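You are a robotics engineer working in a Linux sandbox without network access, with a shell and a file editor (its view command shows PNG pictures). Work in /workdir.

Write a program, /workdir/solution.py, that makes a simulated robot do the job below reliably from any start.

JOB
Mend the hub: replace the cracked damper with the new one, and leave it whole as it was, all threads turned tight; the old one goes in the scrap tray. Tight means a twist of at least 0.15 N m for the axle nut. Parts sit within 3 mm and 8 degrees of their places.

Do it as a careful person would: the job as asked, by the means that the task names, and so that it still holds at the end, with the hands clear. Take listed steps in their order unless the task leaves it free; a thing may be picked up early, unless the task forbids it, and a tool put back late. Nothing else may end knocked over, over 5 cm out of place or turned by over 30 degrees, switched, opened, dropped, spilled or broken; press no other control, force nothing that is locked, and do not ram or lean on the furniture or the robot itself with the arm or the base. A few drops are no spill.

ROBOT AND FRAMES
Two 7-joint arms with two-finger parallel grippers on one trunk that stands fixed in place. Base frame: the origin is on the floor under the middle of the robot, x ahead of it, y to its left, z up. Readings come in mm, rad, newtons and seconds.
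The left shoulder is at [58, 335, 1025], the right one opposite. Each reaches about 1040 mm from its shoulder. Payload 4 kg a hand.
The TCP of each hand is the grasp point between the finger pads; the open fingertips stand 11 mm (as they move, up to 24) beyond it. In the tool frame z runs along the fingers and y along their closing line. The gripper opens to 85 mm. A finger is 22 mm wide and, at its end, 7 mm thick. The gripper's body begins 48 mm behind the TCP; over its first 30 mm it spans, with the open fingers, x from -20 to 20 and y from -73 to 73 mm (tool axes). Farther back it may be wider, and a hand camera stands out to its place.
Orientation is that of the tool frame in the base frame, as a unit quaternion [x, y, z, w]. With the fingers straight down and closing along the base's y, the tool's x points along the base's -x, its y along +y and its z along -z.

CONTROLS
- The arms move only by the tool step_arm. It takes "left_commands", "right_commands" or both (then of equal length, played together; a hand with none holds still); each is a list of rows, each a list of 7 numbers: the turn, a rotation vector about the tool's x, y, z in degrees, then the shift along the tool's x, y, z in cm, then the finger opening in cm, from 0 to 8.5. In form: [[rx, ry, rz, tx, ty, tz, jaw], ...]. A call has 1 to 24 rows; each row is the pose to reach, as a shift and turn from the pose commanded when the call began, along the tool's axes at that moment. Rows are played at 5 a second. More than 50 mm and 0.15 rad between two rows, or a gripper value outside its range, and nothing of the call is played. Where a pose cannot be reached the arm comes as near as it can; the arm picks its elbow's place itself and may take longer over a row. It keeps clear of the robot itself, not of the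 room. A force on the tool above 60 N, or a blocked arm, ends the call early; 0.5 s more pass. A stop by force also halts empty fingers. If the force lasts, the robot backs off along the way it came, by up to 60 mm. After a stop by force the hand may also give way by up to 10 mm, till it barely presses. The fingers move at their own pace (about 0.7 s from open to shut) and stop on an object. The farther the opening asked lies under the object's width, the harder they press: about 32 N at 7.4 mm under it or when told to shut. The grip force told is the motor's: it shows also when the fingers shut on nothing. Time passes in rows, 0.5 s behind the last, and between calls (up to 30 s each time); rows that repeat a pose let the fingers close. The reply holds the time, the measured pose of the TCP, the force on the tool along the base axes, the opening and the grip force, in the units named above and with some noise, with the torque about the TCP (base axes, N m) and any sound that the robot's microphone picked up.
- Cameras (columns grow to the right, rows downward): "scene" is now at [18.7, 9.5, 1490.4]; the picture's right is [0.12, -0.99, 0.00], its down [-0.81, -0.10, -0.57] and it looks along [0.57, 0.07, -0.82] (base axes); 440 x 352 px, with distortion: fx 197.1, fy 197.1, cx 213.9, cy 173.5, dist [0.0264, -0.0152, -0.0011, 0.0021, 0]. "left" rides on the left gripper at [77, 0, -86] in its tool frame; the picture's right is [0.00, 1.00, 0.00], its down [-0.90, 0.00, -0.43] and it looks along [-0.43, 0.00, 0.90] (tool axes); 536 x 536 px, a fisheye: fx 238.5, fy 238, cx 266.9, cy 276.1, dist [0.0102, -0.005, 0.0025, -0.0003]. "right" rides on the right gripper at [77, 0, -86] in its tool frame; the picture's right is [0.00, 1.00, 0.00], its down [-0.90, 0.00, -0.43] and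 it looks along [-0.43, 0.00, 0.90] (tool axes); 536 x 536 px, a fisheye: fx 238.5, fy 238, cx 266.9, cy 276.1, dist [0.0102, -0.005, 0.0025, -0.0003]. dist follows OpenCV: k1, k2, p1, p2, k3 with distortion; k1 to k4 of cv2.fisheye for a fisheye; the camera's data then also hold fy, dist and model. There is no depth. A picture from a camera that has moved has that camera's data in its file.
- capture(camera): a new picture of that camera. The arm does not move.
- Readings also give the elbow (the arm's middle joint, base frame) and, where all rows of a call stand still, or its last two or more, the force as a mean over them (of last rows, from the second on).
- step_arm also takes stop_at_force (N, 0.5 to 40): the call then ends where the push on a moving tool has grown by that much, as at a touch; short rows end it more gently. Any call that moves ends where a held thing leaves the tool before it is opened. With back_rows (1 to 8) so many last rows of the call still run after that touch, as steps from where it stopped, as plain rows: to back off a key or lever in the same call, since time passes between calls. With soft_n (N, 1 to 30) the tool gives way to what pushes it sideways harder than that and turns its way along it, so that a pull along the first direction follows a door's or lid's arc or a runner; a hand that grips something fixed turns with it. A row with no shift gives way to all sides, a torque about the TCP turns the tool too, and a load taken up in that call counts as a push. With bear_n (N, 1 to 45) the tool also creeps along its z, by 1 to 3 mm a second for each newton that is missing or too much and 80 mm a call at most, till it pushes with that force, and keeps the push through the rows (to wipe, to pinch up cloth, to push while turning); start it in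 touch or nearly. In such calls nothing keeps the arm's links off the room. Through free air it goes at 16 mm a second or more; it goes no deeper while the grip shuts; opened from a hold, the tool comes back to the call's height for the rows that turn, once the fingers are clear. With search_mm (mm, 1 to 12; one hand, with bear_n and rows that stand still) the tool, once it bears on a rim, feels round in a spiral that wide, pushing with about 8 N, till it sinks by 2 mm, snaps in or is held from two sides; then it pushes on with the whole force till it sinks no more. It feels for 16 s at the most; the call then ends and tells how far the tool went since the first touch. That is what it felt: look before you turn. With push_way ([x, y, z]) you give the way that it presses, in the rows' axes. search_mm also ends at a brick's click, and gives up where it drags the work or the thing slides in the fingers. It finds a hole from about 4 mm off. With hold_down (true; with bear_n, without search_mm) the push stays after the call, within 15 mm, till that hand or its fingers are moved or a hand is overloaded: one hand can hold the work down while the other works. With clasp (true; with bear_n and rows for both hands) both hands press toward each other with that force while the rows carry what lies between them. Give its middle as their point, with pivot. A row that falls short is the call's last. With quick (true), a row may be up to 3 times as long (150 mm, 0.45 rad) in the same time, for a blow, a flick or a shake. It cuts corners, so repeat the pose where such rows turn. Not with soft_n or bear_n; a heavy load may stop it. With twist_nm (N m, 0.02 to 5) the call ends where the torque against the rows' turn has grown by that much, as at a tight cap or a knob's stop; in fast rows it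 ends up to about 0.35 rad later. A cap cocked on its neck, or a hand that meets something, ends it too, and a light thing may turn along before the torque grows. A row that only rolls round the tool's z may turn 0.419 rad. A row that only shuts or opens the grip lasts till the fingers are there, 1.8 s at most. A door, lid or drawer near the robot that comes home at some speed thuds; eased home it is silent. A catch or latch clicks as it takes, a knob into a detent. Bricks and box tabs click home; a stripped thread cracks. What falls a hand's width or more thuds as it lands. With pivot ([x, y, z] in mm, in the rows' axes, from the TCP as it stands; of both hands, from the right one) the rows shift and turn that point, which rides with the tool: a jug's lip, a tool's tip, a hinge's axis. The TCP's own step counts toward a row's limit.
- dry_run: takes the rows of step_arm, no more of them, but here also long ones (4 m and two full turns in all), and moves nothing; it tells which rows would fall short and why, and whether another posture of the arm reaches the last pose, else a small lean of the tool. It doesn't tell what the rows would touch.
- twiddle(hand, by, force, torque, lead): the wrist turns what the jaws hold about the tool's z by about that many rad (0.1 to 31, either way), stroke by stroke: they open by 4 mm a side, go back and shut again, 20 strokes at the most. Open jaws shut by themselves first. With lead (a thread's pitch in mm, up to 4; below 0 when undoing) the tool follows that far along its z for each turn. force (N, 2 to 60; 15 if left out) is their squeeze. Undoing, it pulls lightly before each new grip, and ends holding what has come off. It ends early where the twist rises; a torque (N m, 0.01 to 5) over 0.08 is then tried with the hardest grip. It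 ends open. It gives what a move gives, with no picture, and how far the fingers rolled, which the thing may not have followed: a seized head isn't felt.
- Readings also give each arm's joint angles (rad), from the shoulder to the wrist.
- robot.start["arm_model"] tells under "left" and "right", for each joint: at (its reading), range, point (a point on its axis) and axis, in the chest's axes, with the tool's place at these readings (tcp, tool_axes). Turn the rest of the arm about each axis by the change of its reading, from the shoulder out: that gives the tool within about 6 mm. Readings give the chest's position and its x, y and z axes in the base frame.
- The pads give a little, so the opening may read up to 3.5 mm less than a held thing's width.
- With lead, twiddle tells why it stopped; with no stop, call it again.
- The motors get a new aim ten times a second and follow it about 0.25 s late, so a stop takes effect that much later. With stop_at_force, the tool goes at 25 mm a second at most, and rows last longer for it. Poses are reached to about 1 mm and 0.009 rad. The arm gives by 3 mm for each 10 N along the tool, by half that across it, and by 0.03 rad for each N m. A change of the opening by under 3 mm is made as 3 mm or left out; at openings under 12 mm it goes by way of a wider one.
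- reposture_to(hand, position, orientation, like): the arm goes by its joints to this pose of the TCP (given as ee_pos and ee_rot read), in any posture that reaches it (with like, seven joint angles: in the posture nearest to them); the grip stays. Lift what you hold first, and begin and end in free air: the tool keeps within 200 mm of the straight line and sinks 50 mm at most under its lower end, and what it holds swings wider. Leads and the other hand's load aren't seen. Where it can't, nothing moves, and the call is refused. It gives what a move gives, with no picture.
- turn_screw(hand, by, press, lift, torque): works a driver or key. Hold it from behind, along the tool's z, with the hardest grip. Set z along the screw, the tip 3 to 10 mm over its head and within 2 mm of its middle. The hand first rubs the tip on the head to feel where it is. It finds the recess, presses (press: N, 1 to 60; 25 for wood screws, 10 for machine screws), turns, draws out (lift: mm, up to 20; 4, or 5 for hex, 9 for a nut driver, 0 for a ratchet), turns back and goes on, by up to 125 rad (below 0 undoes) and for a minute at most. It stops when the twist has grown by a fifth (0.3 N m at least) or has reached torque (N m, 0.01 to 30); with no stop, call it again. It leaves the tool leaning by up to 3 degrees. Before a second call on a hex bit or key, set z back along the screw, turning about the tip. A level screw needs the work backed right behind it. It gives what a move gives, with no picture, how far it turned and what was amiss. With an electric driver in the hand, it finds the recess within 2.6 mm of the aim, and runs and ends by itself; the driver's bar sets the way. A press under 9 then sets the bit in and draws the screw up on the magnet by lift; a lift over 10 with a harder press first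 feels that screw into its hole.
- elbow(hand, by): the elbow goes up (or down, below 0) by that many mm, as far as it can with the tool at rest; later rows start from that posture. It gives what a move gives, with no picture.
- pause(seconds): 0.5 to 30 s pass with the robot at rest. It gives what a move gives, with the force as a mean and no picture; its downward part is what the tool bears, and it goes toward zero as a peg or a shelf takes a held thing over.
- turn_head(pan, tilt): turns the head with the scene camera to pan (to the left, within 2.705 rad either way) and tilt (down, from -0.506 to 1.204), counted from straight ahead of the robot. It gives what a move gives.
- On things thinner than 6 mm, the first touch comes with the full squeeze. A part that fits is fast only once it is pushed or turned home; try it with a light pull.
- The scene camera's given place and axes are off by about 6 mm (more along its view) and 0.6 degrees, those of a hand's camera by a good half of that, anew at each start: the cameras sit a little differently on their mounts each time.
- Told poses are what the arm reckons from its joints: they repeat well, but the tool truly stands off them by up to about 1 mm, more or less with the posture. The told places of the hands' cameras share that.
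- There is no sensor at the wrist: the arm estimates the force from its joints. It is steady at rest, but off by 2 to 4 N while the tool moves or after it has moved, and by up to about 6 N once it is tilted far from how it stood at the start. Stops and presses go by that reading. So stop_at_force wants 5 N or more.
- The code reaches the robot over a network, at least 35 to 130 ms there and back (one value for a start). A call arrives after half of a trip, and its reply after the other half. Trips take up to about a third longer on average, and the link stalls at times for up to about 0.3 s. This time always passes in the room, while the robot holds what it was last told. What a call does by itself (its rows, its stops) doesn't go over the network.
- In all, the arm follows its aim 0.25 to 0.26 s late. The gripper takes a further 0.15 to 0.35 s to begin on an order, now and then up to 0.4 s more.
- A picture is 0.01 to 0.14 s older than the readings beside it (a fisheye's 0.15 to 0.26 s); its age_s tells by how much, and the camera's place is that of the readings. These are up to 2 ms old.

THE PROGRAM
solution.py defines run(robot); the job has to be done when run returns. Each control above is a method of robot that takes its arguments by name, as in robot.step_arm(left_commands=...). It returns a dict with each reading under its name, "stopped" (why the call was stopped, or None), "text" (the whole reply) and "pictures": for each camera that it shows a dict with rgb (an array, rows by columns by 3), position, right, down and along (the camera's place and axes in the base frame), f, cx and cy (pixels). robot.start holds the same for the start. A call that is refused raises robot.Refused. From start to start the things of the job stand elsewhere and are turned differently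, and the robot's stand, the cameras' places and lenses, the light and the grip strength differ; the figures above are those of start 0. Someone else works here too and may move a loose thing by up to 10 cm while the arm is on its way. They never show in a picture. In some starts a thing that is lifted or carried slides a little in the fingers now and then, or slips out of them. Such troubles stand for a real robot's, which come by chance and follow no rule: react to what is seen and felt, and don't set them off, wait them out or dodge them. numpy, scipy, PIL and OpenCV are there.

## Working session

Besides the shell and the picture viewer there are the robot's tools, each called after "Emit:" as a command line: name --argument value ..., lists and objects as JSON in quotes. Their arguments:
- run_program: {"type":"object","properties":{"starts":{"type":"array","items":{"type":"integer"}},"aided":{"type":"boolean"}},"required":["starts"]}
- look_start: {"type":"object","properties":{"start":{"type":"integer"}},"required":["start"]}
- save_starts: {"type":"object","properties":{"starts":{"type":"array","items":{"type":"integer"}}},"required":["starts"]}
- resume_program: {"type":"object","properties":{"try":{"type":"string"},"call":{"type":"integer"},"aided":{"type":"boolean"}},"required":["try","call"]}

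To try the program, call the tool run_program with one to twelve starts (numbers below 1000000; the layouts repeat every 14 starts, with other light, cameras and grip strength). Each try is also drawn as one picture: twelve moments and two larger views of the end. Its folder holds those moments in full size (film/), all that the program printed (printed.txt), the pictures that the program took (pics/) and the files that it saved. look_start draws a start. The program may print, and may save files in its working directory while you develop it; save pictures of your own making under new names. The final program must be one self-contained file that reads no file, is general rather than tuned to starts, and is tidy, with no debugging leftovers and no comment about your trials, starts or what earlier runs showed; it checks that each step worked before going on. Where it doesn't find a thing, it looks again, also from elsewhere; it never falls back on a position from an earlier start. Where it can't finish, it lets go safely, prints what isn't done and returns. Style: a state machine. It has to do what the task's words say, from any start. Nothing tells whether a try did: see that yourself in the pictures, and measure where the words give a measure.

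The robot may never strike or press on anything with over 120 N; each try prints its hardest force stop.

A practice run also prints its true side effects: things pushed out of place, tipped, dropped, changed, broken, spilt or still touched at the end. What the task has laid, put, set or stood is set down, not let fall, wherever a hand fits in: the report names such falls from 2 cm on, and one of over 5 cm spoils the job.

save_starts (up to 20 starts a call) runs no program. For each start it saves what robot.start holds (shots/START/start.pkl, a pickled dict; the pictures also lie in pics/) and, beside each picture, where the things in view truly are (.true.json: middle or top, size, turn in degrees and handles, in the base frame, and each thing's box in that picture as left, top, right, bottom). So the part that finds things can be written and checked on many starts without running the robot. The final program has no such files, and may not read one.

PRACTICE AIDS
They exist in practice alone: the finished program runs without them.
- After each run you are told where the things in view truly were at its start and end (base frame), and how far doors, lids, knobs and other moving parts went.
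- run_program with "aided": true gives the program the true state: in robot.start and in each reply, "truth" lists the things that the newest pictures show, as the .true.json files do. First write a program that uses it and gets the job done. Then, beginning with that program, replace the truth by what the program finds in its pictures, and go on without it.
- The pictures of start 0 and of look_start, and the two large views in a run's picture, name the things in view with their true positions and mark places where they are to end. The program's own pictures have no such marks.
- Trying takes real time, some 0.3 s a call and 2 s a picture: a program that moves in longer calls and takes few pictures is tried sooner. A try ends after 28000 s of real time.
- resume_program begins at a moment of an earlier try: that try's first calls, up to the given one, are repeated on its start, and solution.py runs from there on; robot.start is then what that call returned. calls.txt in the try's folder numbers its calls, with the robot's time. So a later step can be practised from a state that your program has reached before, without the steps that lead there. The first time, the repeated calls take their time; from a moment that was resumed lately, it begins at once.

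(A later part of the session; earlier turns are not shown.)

```bash
cd /workdir; ls; ls dev; wc -l dev/p*.py; cat dev/mk.sh dev/log.sh dev/wrap.py; cat dev/p1_model.py
```

```text
dev
pics
runs
shots
solution.py
start0
col.py
e1.py
e2.py
e3.py
e4.py
e5.py
lib0.py
lib1.py
log.sh
m_right.png
m_scene.png
mk.sh
mount0.npy
o.png
o2.png
p1_model.py
p2_vision.py
p3_arm.py
p4_bench.py
p5_job.py
sol.py
t1.py
t2.py
t3.py
tab.py
v0.py
vw.py
wrap.py
  143 dev/p1_model.py
  195 dev/p2_vision.py
  160 dev/p3_arm.py
  163 dev/p4_bench.py
  462 dev/p5_job.py
 1123 total
cd /workdir; cat dev/p1_model.py dev/p2_vision.py dev/p3_arm.py dev/p4_bench.py dev/p5_job.py > dev/sol.py
if [ "$1" = final ]; then cp dev/sol.py solution.py; else cat dev/sol.py dev/wrap.py > solution.py; fi
python3 -c "import ast;ast.parse(open('solution.py').read())"
date; d=$(ls -d /workdir/runs/*|tail -${1:-1}|head -1); echo $d; cut -c1-${2:-220} $d/printed.txt


# ======== test wrapper
import pickle as _pk, time as _tm
class _Guard:
    def __init__(s,r,calls=900,secs=1100): s._r=r; s._n=0; s._max=calls; s._t=_tm.time()+secs; s.start=r.start; s.Refused=r.Refused; s._last={}; s._log=open('log.txt','w')
    def __getattr__(s,k):
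        f=getattr(s._r,k)
        def g(**kw):
            s._n+=1
            if s._n>s._max or _tm.time()>s._t: raise SystemExit('watchdog')
            r=f(**kw)
            if k=='capture':
                _pk.dump(dict(r,state=s._last),open(f'c{s._n:03d}.pkl','wb'))
                print(s._n,'capture',[(t['name'],t['centre'],t['yaw'],t['tilt']) for t in r.get('truth',[]) if 'centre' in t and any(n in t['name'] for n in ('damper','axle','shield','carrier','tray'))],file=s._log,flush=True)
            else:
                s._last={a:b for a,b in r.items() if a!='pictures'}
                h=kw.get('hand') or ('left' if 'left_commands' in kw else 'right')
                ex=[t for t in r['text'].split('\n') if not t.startswith(('left_','right_','clock','chest','head','left joints allow','right joints allow'))]
                if h+'_ee_pos' in r: print(s._n,k,h,r['clock'],r[h+'_ee_pos'],'F',r[h+'_force'],'Tz',r[h+'_wrist_torque'][2],'w',r[h+'_gripper_width'],r[h+'_grip_force'],'j',r[h+'_joint angles'][2:4],r[h+'_joint angles'][6],'el',r[h+'_elbow'][2],ex,file=s._log,flush=True)
                odd=[t for t in ex if not any(w in t for w in ('as much as was asked','fingers rolled','strokes','come off its','torque asked'))]
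                if odd: print('  !!',s._n,odd)
            return r
        return g
_run=run
def run(robot):
    g=_Guard(robot); t=_tm.time()
    for n in ('find_hub','measure_hub','survey','find_cracked','undo_nut','take_off','park','fetch','scrap','fit','tighten','check','recover','stand_up','look_elsewhere','relay','settle','pick_fallen'):
        def mk(f,n=n):
            def w(self):
                print(f'[{g._n}] {n}',self.part.name if self.part else ''); print('==',n,file=g._log); return f(self)
            w.__name__=n; return w
        if hasattr(Job,n): setattr(Job,n,mk(getattr(Job,n)))
    _run(g); print('calls',g._n,'real',round(_tm.time()-t))
"""Mend the hub: strip it, swap the cracked damper, rebuild it and tighten the nut.

Lengths are in mm and angles in degrees, in the base frame. A heading ("yaw") of a
hand is the level direction in which its camera looks while the fingers point down.
"""
from dataclasses import dataclass, replace

import cv2
import numpy as np
from scipy.optimize import least_squares
from scipy.spatial.transform import Rotation

UP = np.array([0.0, 0.0, 1.0])

# Build of the hub; heights count from the bench top.
BENCH_GUESS = 740.0     # a usual bench height, to aim the first look; it is then measured
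AXLE_TOP = 132.5
HUB_RADIUS, HUB_FACE, FOOT_HALF = 62.0, 51.0, 57.0
POCKET_RING = 33.0      # the dampers, and the carrier's pins and bolts, stand on this circle
PLATE_TOP = 72.5        # upper face of the sprocket
HOLE_RING, HOLE_RADIUS = 54.3, 6.75
HOLE_ANGLES = 22.5 + 45.0 * np.arange(8)
THREAD_PITCH, THREAD_LENGTH = 1.25, 7.6
NUT_TORQUE = 0.4        # N m; the job asks for 0.15 at least
TRAY_HALF, TRAY_RIM, TRAY_FLOOR = np.array([54.0, 41.5]), 26.0, 4.0
LEAFLET_LEAN = 0.45     # it leans away by this much for each mm of height

FINGER_REACH = 24.0     # the shut fingertips stand this far beyond the TCP
LOOK_HEIGHT = 50.0      # a close look is taken from this far above the grip
FAINT_FIT, CLEAR_FIT = 0.2, 0.28    # least edge scores of a candidate and of a sure find
MAX_STATES, MAX_TROUBLES = 150, 3


@dataclass(frozen=True)
class Part:
    name: str
    body: tuple     # stacked cylinders (radius, bottom, top), from the part's foot
    rings: tuple    # radii of the circles that show on its top
    colour: str
    seat: float     # height of its foot when it is fitted
    hang: float     # how far its foot hangs under the TCP in a good grip
    width: float    # what the jaws read when they hold it
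    opening: float  # the jaws' opening to come down round it

    @property
    def radius(self):
        return max(r for r, _, _ in self.body)

    @property
    def height(self):
        return self.body[-1][2]


NUT = Part("axle nut", ((13, 0, 2), (10.2, 2, 13)), (6,), "dark", 119.0, 28.0, 18.8, 38)
SPACER = Part("axle spacer", ((11.5, 0, 18.6),), (6.5,), "steel", 100.4, 27.5, 22.9, 40)
SHIELD = Part("dust shield", ((20, 0, 9.5),), (6.5,), "red", 90.0, 24.8, 39.6, 56)
CARRIER = Part("sprocket carrier", ((71, 18, 24.5), (23, 24.5, 42)), (6.5,), "steel", 48.0, 50.0, 46.1, 60)
OLD = Part("cracked damper", ((14, 0, 24),), (6.5, 8.3), "brown", 38.0, 38.5, 24.9, 42)
NEW = Part("new damper", ((14, 0, 24),), (6.5, 8.3), "dark", 38.0, 38.5, 24.9, 42)
STACK = (CARRIER, SHIELD, SPACER, NUT)
CARRIER_PLATE = PLATE_TOP - CARRIER.seat


class Trouble(Exception):
    """A step did not work; the job looks at where things are and goes on."""


# ---------------------------------------------------------------- geometry

def wrap(angle, period=360.0):
    return (angle + period / 2) % period - period / 2


def heading(angle):
    a = np.radians(angle)
    return np.stack([np.cos(a), np.sin(a), np.zeros_like(a)], -1)


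def bearing(vector):
    return float(np.degrees(np.arctan2(vector[1], vector[0])))


def at_height(point, z):
    return np.array([point[0], point[1], z], float)


def level_distance(a, b):
    return np.linalg.norm((np.asarray(a) - b)[..., :2], axis=-1)


def frame(yaw):
    """Axes (as columns) of a frame turned by yaw about the vertical."""
    return np.column_stack([heading(yaw), heading(yaw + 90.0), UP])


def grid(xs, ys, zs=(0.0,)):
    return np.stack(np.meshgrid(xs, ys, zs, indexing="ij"), -1).reshape(-1, 3).astype(float)


def box_distance(points, centre, yaw, half):
    """Level distance from points to a rectangle, below zero inside it."""
    over = np.abs((points - centre) @ frame(yaw))[..., :2] - half
    return np.linalg.norm(np.maximum(over, 0), axis=-1) + np.minimum(over.max(-1), 0)


def circle(centre, radius, count=32):
    """Points on a level circle, and its tangents there."""
    angles = np.arange(count) * 360.0 / count
    return centre + radius * heading(angles), heading(angles + 90.0)


def hidden(points, eye, body, foot=np.zeros(3)):
    """Which points a stack of upright cylinders hides from the eye."""
    points = points - foot
    ray = eye - foot - points
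    rise = np.where(np.abs(ray[..., 2]) < 1e-6, 1e-6, ray[..., 2])
    nearest = -(points[..., :2] * ray[..., :2]).sum(-1) / ((ray[..., :2] ** 2).sum(-1) + 1e-9)
    result = np.zeros(points.shape[:-1], bool)
    for radius, bottom, top in body:
        ends = np.clip([(z - points[..., 2]) / rise for z in (bottom + 0.05, top - 0.05)], 0, 1)
        low, high = ends.min(0), ends.max(0)
        closest = points + np.clip(nearest, low, high)[..., None] * ray
        result |= (high > low) & (np.linalg.norm(closest[..., :2], axis=-1) < radius - 0.3)
    return result


def outline(part, foot, eye, axes=np.eye(3)):
    """The edges of a round part that the eye can see: points and tangents."""
    local = (eye - foot) @ axes
    edges = [circle(part.height * UP, r, 20) for r in part.rings]
    for radius, bottom, top in part.body:
        edges += [circle(top * UP, radius), circle(bottom * UP, radius)]
        away = np.hypot(local[0], local[1])
        if away > radius:
            swing = np.degrees(np.arccos(radius / away))
            heights = np.arange(bottom + 2.0, top, 4.0)[:, None] * UP
            for side in (-swing, swing):
                edges.append((heights + radius * heading(bearing(local) + side), np.tile(UP, (len(heights), 1))))
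    points, tangents = (np.vstack(e) for e in zip(*edges))
    seen = ~hidden(points, local, part.body)
    return foot + points[seen] @ axes.T, tangents[seen] @ axes.T
```

```bash
cd /workdir; cat dev/p2_vision.py
```

```text
# ---------------------------------------------------------------- pictures

class View:
    """A picture with its camera's model. `mount` corrects the camera's told place and axes."""

    def __init__(self, picture, mount=np.zeros(6), clear=0.05):
        self.picture = picture
        self.clear = clear      # rays that dip more than this toward the fingers are blocked
        self.told = np.column_stack([picture["right"], picture["down"], picture["along"]])
        self.remount(mount)
        self.rgb = picture["rgb"].astype(np.float32)
        soft = cv2.GaussianBlur(self.rgb, (0, 0), 0.7)
        self.slope_x = cv2.Sobel(soft, -1, 1, 0, scale=1 / 8)
        self.slope_y = cv2.Sobel(soft, -1, 0, 1, scale=1 / 8)

    def remount(self, mount):
        self.eye = np.asarray(self.picture["position"]) + self.told @ mount[:3]
        self.axes = self.told @ Rotation.from_rotvec(mount[3:]).as_matrix()

    def project(self, points):
        c, d = self.picture, self.picture["dist"]
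        x, y, z = np.moveaxis((points - self.eye) @ self.axes, -1, 0)
        if c["model"] == "fisheye":
            r = np.hypot(x, y) + 1e-9
            theta = np.arctan2(r, z)
            q = theta * theta
            k = theta * (1 + q * (d[0] + q * (d[1] + q * (d[2] + q * d[3])))) / r
            x, y = k * x, k * y
        else:
            x, y = x / np.maximum(z, 1), y / np.maximum(z, 1)
            q = np.minimum(x * x + y * y, 2.5)
            k = 1 + q * (d[0] + q * (d[1] + q * d[4]))
            x, y = (x * k + 2 * d[2] * x * y + d[3] * (q + 2 * x * x),
                    y * k + d[2] * (q + 2 * y * y) + 2 * d[3] * x * y)
        return np.stack([c["cx"] + c["f"] * x, c["cy"] + c["fy"] * y], -1)

    def sample(self, image, points):
        pixels = self.project(points).astype(np.float32)
        if pixels.ndim == 2:
            return cv2.remap(image, pixels[None], None, cv2.INTER_LINEAR)[0]
        return cv2.remap(image, pixels, None, cv2.INTER_LINEAR)

    def colours(self, points):
        """Brightness, redness and yellowness at these points, as logarithms."""
        red, green, blue = np.moveaxis(np.log(self.sample(self.rgb, points) + 8), -1, 0)
        return np.stack([green, red - green, green - blue], -1)

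    def sharpness(self, points):
        x, y = self.sample(self.slope_x, points), self.sample(self.slope_y, points)
        return np.sqrt((x * x + y * y).mean(-1))

    def covers(self, points):
        """Which points lie in a hand camera's field, clear of the hand and its load."""
        local = (points - self.eye) @ self.axes
        ahead = local[..., 2]
        return (ahead > 0.5 * np.linalg.norm(local, axis=-1)) & (local[..., 1] < self.clear * ahead)

    def edge_score(self, points, tangents, shifts):
        """For each shift, how well the picture's edges follow the shifted outline (0 to 1)."""
        along = self.project(points + 0.2 * tangents) - self.project(points)
        along = (along / (np.linalg.norm(along, axis=1, keepdims=True) + 1e-9)).astype(np.float32)
        pixels = self.project(shifts[:, None] + points).astype(np.float32)
        across = (cv2.remap(self.slope_x, pixels, None, cv2.INTER_LINEAR) * along[:, 1:]
                  - cv2.remap(self.slope_y, pixels, None, cv2.INTER_LINEAR) * along[:, :1])
        strength = np.sqrt((across * across).mean(-1))
        return (strength / (strength + 12.0)).mean(1)


def best_shift(score, span, axes=np.eye(3), steps=(1.0, 0.2)):
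    """The shift within +-span along the axes that scores best, and its score."""
    shift, span = np.zeros(3), np.array(span, float)
    for step in steps:
        counts = np.ceil(span / step)
        shifts = shift + grid(*(np.arange(-n, n + 1) * step for n in counts)) @ axes.T
        scores = score(shifts)
        shift, span = shifts[scores.argmax()], np.minimum(span, step)
    return shift, float(scores.max())


def fit_part(view, part, foot, span, axes=np.eye(3)):
    """Where an upright part's foot is, searched round `foot`, and how well it fits."""
    points, tangents = outline(part, foot, view.eye)
    shift, score = best_shift(lambda s: view.edge_score(points, tangents, s), span, axes)
    return foot + shift, score


def colour_of(view, part, foot, white):
    """Name the colour of a part's top; `white` is the colour of the mat."""
    radius = (part.body[-1][0] + max(part.rings)) / 2
    light, red, _ = np.median(view.colours(circle(foot + part.height * UP, radius)[0]), 0) - white
    if red > 0.6:
        return "red"
    if red > 0.24 and light > -1.2:
        return "brown"
    return "dark" if light < -0.45 else "steel"


def hub_candidates(views):
    """Places where the pictures show a golden disc with a red cap, the best first."""
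    step = 5
    xs, ys = np.arange(100, 950, step), np.arange(-1000, 1000, step)
    plane = grid(xs, ys, [BENCH_GUESS + PLATE_TOP]).reshape(len(xs), len(ys), 3)
    reach = np.hypot(*np.meshgrid(*[np.arange(-20, 21) * step] * 2))

    def mean_over(image, inner, outer):
        mask = ((reach >= inner) & (reach < outer)).astype(np.float32)
        return cv2.filter2D(image.astype(np.float32), -1, mask / mask.sum())

    total = 0.0
    for view in views:
        _, red, yellow = np.moveaxis(view.colours(plane), -1, 0)
        gold = np.clip((yellow - 0.15) / 0.15, 0, 1) * np.clip((0.8 - yellow) / 0.2, 0, 1) * (red < 0.35)
        _, red, yellow = np.moveaxis(view.colours(plane + 25 * UP), -1, 0)
        cap = mean_over(np.clip((red - yellow - 0.15) / 0.25, 0, 1), 0, 25)
        disc = mean_over(gold, 35, 68) - mean_over(gold, 80, 100)
        total = total + np.maximum(disc, 0) * (0.3 + np.minimum(4 * cap, 1))
    total = cv2.GaussianBlur(total, (0, 0), 1)
    found = []
    for _ in range(2):
        i, j = np.unravel_index(total.argmax(), total.shape)
        if total[i, j] > 0.6:
            found.append(plane[i, j])
        cv2.circle(total, (int(j), int(i)), 16, 0, -1)
    return found


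def hole_centres(centre, yaw, axes=np.eye(3)):
    return centre + HOLE_RING * heading(HOLE_ANGLES + yaw) @ axes.T


def fit_sprocket(view, centre, span, yaws, facing=None):
    """Middle of the sprocket's upper face, its yaw and the score, from its ring of holes.

    With `facing`, only the half of the holes on that side counts."""
    def attempt(middle, yaw, reach, steps):
        holes = hole_centres(middle, yaw)
        if facing is not None:
            holes = holes[np.argsort((holes - middle) @ heading(facing))[4:]]
        rims = [circle(hole, HOLE_RADIUS, 16) for hole in holes]
        points, tangents = (np.vstack(e) for e in zip(*rims))
        shift, score = best_shift(lambda s: view.edge_score(points, tangents, s), reach, steps=steps)
        return score, yaw, middle + shift

    _, yaw, centre = max((attempt(centre, y, span, (2.0,)) for y in yaws), key=lambda a: a[0])
    for turns, reach, step in ((np.arange(-2, 2.1, 1), 2.0, 0.7), (np.arange(-0.6, 0.7, 0.3), 0.6, 0.2)):
        reach = reach * (np.array(span) > 0)
        score, yaw, centre = max((attempt(centre, yaw + t, reach, (step,)) for t in turns), key=lambda a: a[0])
    return centre, yaw, score


def bolt_yaw(view, centre, yaw):
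    """The holes repeat each 45 degrees; choose the yaw that has the grey bolts on its diagonals."""
    def yellowness(y):
        heads = centre + 4 * UP + POCKET_RING * heading(y + 45.0 + 90.0 * np.arange(4))
        return np.sort([np.median(view.colours(circle(h, 2.5, 8)[0])[:, 2]) for h in heads])[:3].mean()
    return min((yaw, yaw + 45.0), key=yellowness)


def sight_holes(view, centre, yaw):
    """Pixels of those of the fitted carrier's holes that show clearly: (view, index, pixel)."""
    stack = ((23, 0, 28), (13, 28, 60))
    sightings = []
    for index, hole in enumerate(hole_centres(centre, yaw)):
        points, tangents = circle(hole, HOLE_RADIUS)
        if hidden(points, view.eye, stack, centre).mean() < 0.1:
            shift, score = best_shift(lambda s: view.edge_score(points, tangents, s), (2, 2, 0), steps=(0.5, 0.1))
            if score > 0.3:
                sightings.append((view, index, view.project(hole + shift)))
    return sightings


def calibrate(sightings, centre, yaw, height_doubt):
    """Solve for the camera's mount and the sprocket's pose together."""
    views = {view for view, _, _ in sightings}

    def misfit(x):
        for view in views:
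            view.remount(x[:6])
        holes = hole_centres(x[6:9], x[9])
        errors = [(view.project(holes[i]) - pixel) / 0.4 for view, i, pixel in sightings]
        return np.concatenate(errors + [x[:3] / 6.0, x[3:6] / 0.006, [(x[8] - centre[2]) / height_doubt]])

    x = least_squares(misfit, np.r_[np.zeros(6), centre, yaw], loss="soft_l1", x_scale="jac").x
    return x[:6], x[6:9], x[9], 0.4 * float(np.median(np.abs(misfit(x))))


def rectangle(centre, yaw, half):
    """Points along the sides of a level rectangle, leaving out its round corners."""
    share = np.linspace(-0.8, 0.8, 12)
    ends = grid([-half[0], half[0]], share * half[1])
    sides = grid(share * half[0], [-half[1], half[1]])
    tangents = np.repeat(heading(np.array([yaw + 90.0, yaw])), len(ends), axis=0)
    return centre + np.vstack([ends, sides]) @ frame(yaw).T, tangents
```

```bash
cd /workdir; cat dev/p3_arm.py dev/p4_bench.py
```

```text
# ---------------------------------------------------------------- one arm

def pointing_down(yaw):
    return np.column_stack([-heading(yaw), heading(yaw + 90.0), -UP])


class Arm:
    """Moves one hand to poses in the base frame, and keeps count of the pose commanded."""

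    def __init__(self, robot, hand):
        self.robot, self.hand = robot, hand
        self.reading = robot.start
        self.mount = np.zeros(6)
        model = robot.start["arm_model"][hand]
        joints = np.array(model["point"])
        self.shoulder = np.array(robot.start["chest position"]) + joints[1]
        self.length = np.linalg.norm(joints[3] - joints[1]) + np.linalg.norm(joints[5] - joints[3]) - 6.0
        self.tool_length = np.linalg.norm(model["tcp"] - joints[5])
        self.wrist_sense = np.sign(np.dot(model["axis"][6], UP))
        self.jaw = min(self.width, 85.0)
        self.resync()

    def read(self, name):
        return np.array(self.reading[f"{self.hand}_{name}"], float)

    @property
    def position(self):
        return self.read("ee_pos")

    @property
    def axes(self):
        return Rotation.from_quat(self.read("ee_rot")).as_matrix()

    @property
    def width(self):
        return float(self.read("gripper_width"))

    @property
    def yaw(self):
        return bearing(self.aim_axes[:, 1]) - 90.0

    def resync(self):
        self.aim, self.aim_axes, self.doubt = self.position, self.axes, 1.0

    def refine_aim(self):
        """In free air the readings scatter round the commanded pose; average them into it."""
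        if np.linalg.norm(self.position - self.aim) > 4.0:
            self.resync()
            return
        gain = self.doubt / (self.doubt + 1)
        self.doubt = self.doubt * (1 - gain) + 0.01
        turn = Rotation.from_matrix(self.aim_axes.T @ self.axes).as_rotvec()
        self.aim = self.aim + gain * (self.position - self.aim)
        self.aim_axes = self.aim_axes @ Rotation.from_rotvec(gain * turn).as_matrix()

    def reach_at(self, z):
        """How far out from the shoulder the hand gets at this height, fingers down."""
        return np.sqrt(max(self.length ** 2 - (z + self.tool_length - self.shoulder[2]) ** 2, 0.0))

    def reaches(self, point):
        return level_distance(point, self.shoulder) <= self.reach_at(point[2])

    def within_reach(self, point):
        out = at_height(point - self.shoulder, 0.0)
        return point - out * max(0.0, 1 - self.reach_at(point[2]) / np.linalg.norm(out))

    def wrist_angle(self, point, yaw):
        """About where the last joint would stand at that pose, if it turned there directly."""
        swing = wrap(bearing(point - self.shoulder) - bearing(self.aim - self.shoulder))
        return np.degrees(self.read("joint angles")[6]) + self.wrist_sense * (wrap(yaw - self.yaw) - swing)

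    def easiest(self, point, yaws):
        return min(yaws, key=lambda yaw: abs(wrap(self.wrist_angle(point, yaw))))

    def yaw_for_wrist(self, point, angle=0.0):
        return self.yaw + self.wrist_sense * (angle - self.wrist_angle(point, self.yaw))

    def call(self, control, **arguments):
        try:
            self.reading = getattr(self.robot, control)(**arguments)
        except self.robot.Refused as refusal:
            raise Trouble(f"{control} was refused: {refusal}") from refusal
        return self.reading["stopped"] or ""

    def play(self, poses, **options):
        """Go through (point, axes) poses; the answer says why it stopped early, if it did."""
        for first in range(0, len(poses), 24):
            batch = poses[first:first + 24]
            rows = [[*Rotation.from_matrix(self.aim_axes.T @ axes).as_rotvec(degrees=True).tolist(),
                     *(self.aim_axes.T @ (point - self.aim) / 10).tolist(), self.jaw / 10]
                    for point, axes in batch]
            stop = self.call("step_arm", **{f"{self.hand}_commands": rows}, **options)
            self.aim, self.aim_axes = batch[-1]
            if "out of reach" in self.reading["text"]:
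                self.resync()
                raise Trouble(f"the {self.hand} arm fell short")
            if stop:
                return stop
        return ""

    def move(self, point=None, yaw=None, jaw=None, step=35.0):
        """A straight move through free air; the wrist turns the way that its range allows."""
        point = self.aim if point is None else point
        yaw = self.yaw if yaw is None else yaw
        self.jaw = self.jaw if jaw is None else jaw
        wrist = self.wrist_angle(point, yaw)
        turn = wrap(yaw - self.yaw)
        if abs(turn) > 1.0:
            turn += self.wrist_sense * (wrap(wrist) - wrist)
        count = int(np.ceil(max(1.0, np.linalg.norm(point - self.aim) / step, abs(turn) / 7.0)))
        poses = [(self.aim + share * (point - self.aim), pointing_down(self.yaw + share * turn))
                 for share in np.arange(1, count + 1) / count]
        stop = self.play(poses + poses[-1:])
        if stop:
            self.resync()
            raise Trouble(stop)
        self.refine_aim()

    def feel_down(self, z, step=1.5):
        """Sink toward height z until something bears the hand; the height it came to."""
        target, previous = at_height(self.aim, z), np.inf
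        for _ in range(4):
            count = int(np.ceil(max(1.0, (self.aim[2] - z) / step)))
            poses = [(self.aim + share * (target - self.aim), self.aim_axes)
                     for share in np.arange(1, count + 1) / count]
            stop = self.play(poses + poses[-1:], stop_at_force=6.0)
            height = self.position[2]
            if not stop:
                break
            self.aim, self.doubt = at_height(target, height), max(self.doubt, 0.2)
            if "as much as was asked" not in stop:
                self.resync()
                raise Trouble(stop)
            if previous - height < 0.6:
                break
            previous = height
        return self.position[2]

    def feel_for_hole(self, radius):
        """Press lightly and spiral until what is held sinks."""
        self.play([(self.aim, self.aim_axes)] * 2, bear_n=8.0, search_mm=radius)
        self.resync()
        return self.position[2]

    def set_jaws(self, opening):
        self.jaw = opening
        self.play([(self.aim, self.aim_axes)])

    def twiddle(self, sense, torque):
        """One round of turning the nut: why it stopped, and the turns that the fingers made."""
        stop = self.call("twiddle", hand=self.hand, by=31.0 * sense, force=25.0, torque=torque,
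                         lead=THREAD_PITCH * sense)
        self.resync()
        self.jaw = 0.0 if self.read("grip_force") > 5.0 else self.width
        return stop, abs(float(self.reading.get("fingers rolled", 0.0))) / (2 * np.pi)

    def look(self, clear=0.05):
        return View(self.robot.capture(camera=self.hand)["pictures"][self.hand], self.mount, clear)


# ---------------------------------------------------------------- the bench

class Bench:
    """What is known of the bench: the hub's place, the mat, the tray and the loose parts."""

    def __init__(self, origin, yaw):
        self.origin = origin    # on the axle's line, at the height of the bench top
        self.yaw = yaw          # along the hub's foot; toward the leaflet once the mat is measured
        self.low, self.high = np.full(2, -100.0), np.full(2, 100.0)
        self.tray = None        # (middle, yaw of its long side)
        self.spots = {}         # the foot of each part that stands on the bench

    def above(self, height):
        return self.origin + height * UP

    def local(self, points):
        return (points - self.origin) @ frame(self.yaw)

    def mat_points(self, step, margin=0.0):
        """A raster over the mat; the margin widens it on all sides but the leaflet's."""
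        xs = np.arange(self.low[0] - margin, self.high[0], step)
        ys = np.arange(self.low[1] - margin, self.high[1] + margin, step)
        return (self.origin + grid(xs, ys) @ frame(self.yaw).T).reshape(len(xs), len(ys), 3)

    def shows(self, view, points):
        hub = ((HUB_RADIUS + 10, 0, PLATE_TOP + 2), (25, PLATE_TOP, AXLE_TOP))
        return view.covers(points) & ~hidden(points, view.eye, hub, self.origin)

    def mat_colour(self, view):
        points = self.mat_points(8.0)
        seen = self.shows(view, points) & (self.clearance(points) > 5)
        return np.median(view.colours(points)[seen if seen.any() else ...].reshape(-1, 3), 0)

    def measure_mat(self, views):
        """Find the mat's four edges, and the side where the printed leaflet stands."""
        distances, across = np.arange(76.0, 330.0, 2.0), np.arange(-72.0, 73.0, 4.0)
        edges, busy = [], []
        for side in range(4):
            strip = self.origin + grid(distances, across) @ frame(self.yaw + 90.0 * side).T
            strip = strip.reshape(len(distances), len(across), 3)
            rises, sharpness = [], []
            for view in views:
                light, red, yellow = np.moveaxis(view.colours(strip), -1, 0)
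                blocked = (yellow > 0.6) | ~self.shows(view, strip)
                blocked = cv2.dilate(blocked.astype(np.uint8), np.ones((9, 5), np.uint8)) > 0
                rises.append(np.ma.array(np.roll(light + red, -2, 0) - np.roll(light + red, 2, 0), mask=blocked))
                sharpness.append(np.ma.array(view.sharpness(strip), mask=blocked))
            rises = np.ma.hstack(rises)
            rise = np.where(rises.count(1) >= 15, np.ma.median(rises, 1).filled(0), 0)[2:-2]
            if rise.max() < 0.13:
                raise Trouble("an edge of the mat does not show")
            first = int(np.argmax(rise >= 0.13))
            index = first + int(rise[first:first + 4].argmax()) + 2
            edges.append(distances[index])
            beyond = np.ma.hstack(sharpness)[index + 15:index + 55].compressed()
            busy.append(np.minimum(beyond, 8.0).mean() if beyond.size else 0.0)
        back = int(np.argmax(busy))
        edges = np.roll(edges, -back)
        self.yaw += 90.0 * back
        self.high, self.low = edges[:2], -edges[2:]

    def find_tray(self, views):
        """Place the tray by its yellow, then by its rim; False where it does not show."""
        step = 3.0
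        plane = self.mat_points(step, margin=130.0) + TRAY_RIM / 2 * UP
        votes = sum((view.colours(plane)[..., 2] > 0.62) & self.shows(view, plane) for view in views)
        mask = cv2.morphologyEx((votes > 0).astype(np.uint8), cv2.MORPH_OPEN, np.ones((3, 3), np.uint8))
        blobs = cv2.findContours(mask, cv2.RETR_EXTERNAL, cv2.CHAIN_APPROX_SIMPLE)[0]
        if not blobs:
            return False
        blob = cv2.convexHull(max(blobs, key=cv2.contourArea))
        if cv2.contourArea(blob) * step ** 2 < 2 * TRAY_HALF.prod():
            return False
        corners = plane[blob[:, 0, 1], blob[:, 0, 0], :2].astype(np.float32)
        middle, _, slant = cv2.minAreaRect(corners)
        middle = at_height(middle, self.origin[2] + TRAY_RIM)

        def attempt(yaw):
            points, tangents = rectangle(middle, yaw, TRAY_HALF)
            sights = [(view, self.shows(view, points)) for view in views]
            total = max(sum(seen.sum() for _, seen in sights), len(points))
            shift, score = best_shift(
                lambda s: sum((v.edge_score(points[seen], tangents[seen], s) * seen.sum() / total
                               for v, seen in sights if seen.any()), np.zeros(len(s))), (16, 16, 0), steps=(1.5,))
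            return score, yaw, middle + shift

        score, yaw, middle = max((attempt(slant + quarter + turn) for quarter in (0, 90)
                                  for turn in np.arange(-15, 16, 3)), key=lambda a: a[0])
        if score > 0.3:
            self.tray = (at_height(middle, self.origin[2]), yaw)
        return score > 0.3

    def search(self, part, views, near=None):
        """Look for an upright part all over the bench, or only near a spot: its foot, or None."""
        tiles = self.mat_points(40.0, margin=100.0).reshape(-1, 3) if near is None else [near]
        steps = np.arange(-20.0, 21.0, 2.0) if near is None else np.arange(-6.0, 7.0, 1.5)
        shifts = grid(steps, steps)
        found = []
        for tile in tiles:
            feet = tile + shifts
            free = self.clearance(feet, skip=part) > min(part.radius, 40.0) - 6.0
            sights = [(view, self.shows(view, feet + part.height * UP) & free) for view in views]
            sights = [(view, seen) for view, seen in sights if seen.any()]
            if sights:
                scores = sum(view.edge_score(*outline(part, tile, view.eye), shifts) * seen for view, seen in sights)
                scores = scores / (sum(seen for _, seen in sights) + 0.15)
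                i = scores.argmax()
                found.append((scores[i], feet[i], [view for view, seen in sights if seen[i]]))
        for score, foot, witnesses in sorted(found, key=lambda f: -f[0])[:8]:
            if score > FAINT_FIT and any(colour_of(v, part, foot, self.mat_colour(v)) == part.colour for v in witnesses):
                return foot
        return None

    def obstacles(self, points, skip=None):
        """For each thing on the bench: its level distance from the points, and its height."""
        yield level_distance(points, self.origin) - 24.0, AXLE_TOP
        yield level_distance(points, self.origin) - HUB_RADIUS, PLATE_TOP
        yield box_distance(points, self.origin, self.yaw, FOOT_HALF), 12.0
        if self.tray and skip != "tray":
            yield box_distance(points, *self.tray, TRAY_HALF + 1), TRAY_RIM
        for part, foot in self.spots.items():
            if part != skip:
                for radius, _, top in part.body:
                    yield level_distance(points, foot) - radius, top

    def clearance(self, points, skip=None):
        return np.min([distance for distance, _ in self.obstacles(points, skip)], 0)

    def leaflet_distance(self, points):
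        local = self.local(points)
        return self.high[0] - 5.0 + LEAFLET_LEAN * local[..., 2] - local[..., 0]

    def hand_clearance(self, tcp, yaw, opening, skip):
        """The least gap between the open hand at this pose and anything on the bench."""
        half = opening / 2
        shape = np.vstack([grid((-11, 0, 11), (-half - 9, -half, half, half + 9), (22,)),
                           grid((-11, 11), (-half - 14, half + 14), (-2,)),
                           grid((-14, 14), (-half - 32, half + 32), (-22,)),
                           grid((-20, 20), (-73, -35, 0, 35, 73), (-42,)),
                           grid((55, 78, 100), (-25, 0, 25), (-62,)),
                           grid((-50, 95), (-45, 45), (-150,))])
        points = tcp + shape @ pointing_down(yaw).T
        heights = points[:, 2] - self.origin[2]
        gaps = [np.where(heights < top + 6, distance, np.inf) for distance, top in self.obstacles(points, skip)]
        return float(np.min(gaps + [self.leaflet_distance(points)]))

    def free_spot(self, part, arm, keep_clear=()):
        """The roomiest place on the mat for a part, and the gap round it there."""
        points = self.mat_points(5.0).reshape(-1, 3)
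        local = self.local(points)[:, :2]
        room = part.radius if part is CARRIER else part.opening / 2 + 10
        footing = 42.0 if part is CARRIER else part.radius + 8.0
        gap = np.minimum(self.clearance(points, skip=part), self.leaflet_distance(points + 15 * UP)) - room
        for middle, radius in keep_clear:
            gap = np.minimum(gap, level_distance(points, middle) - radius - part.radius)
        inset = np.minimum(local - self.low, self.high - local).min(1) - footing
        spare = arm.reach_at(self.origin[2] + AXLE_TOP + part.hang + 10) - level_distance(points, arm.shoulder)
        merit = np.minimum(gap, 25.0) + 0.15 * np.minimum(inset, 40.0) + 0.1 * np.minimum(spare, 50.0)
        merit = np.where((inset >= 0) & (spare >= 0), merit - 0.01 * level_distance(points, self.origin), -np.inf)
        best = merit.argmax()
        return points[best], gap[best] if np.isfinite(merit[best]) else -np.inf
```

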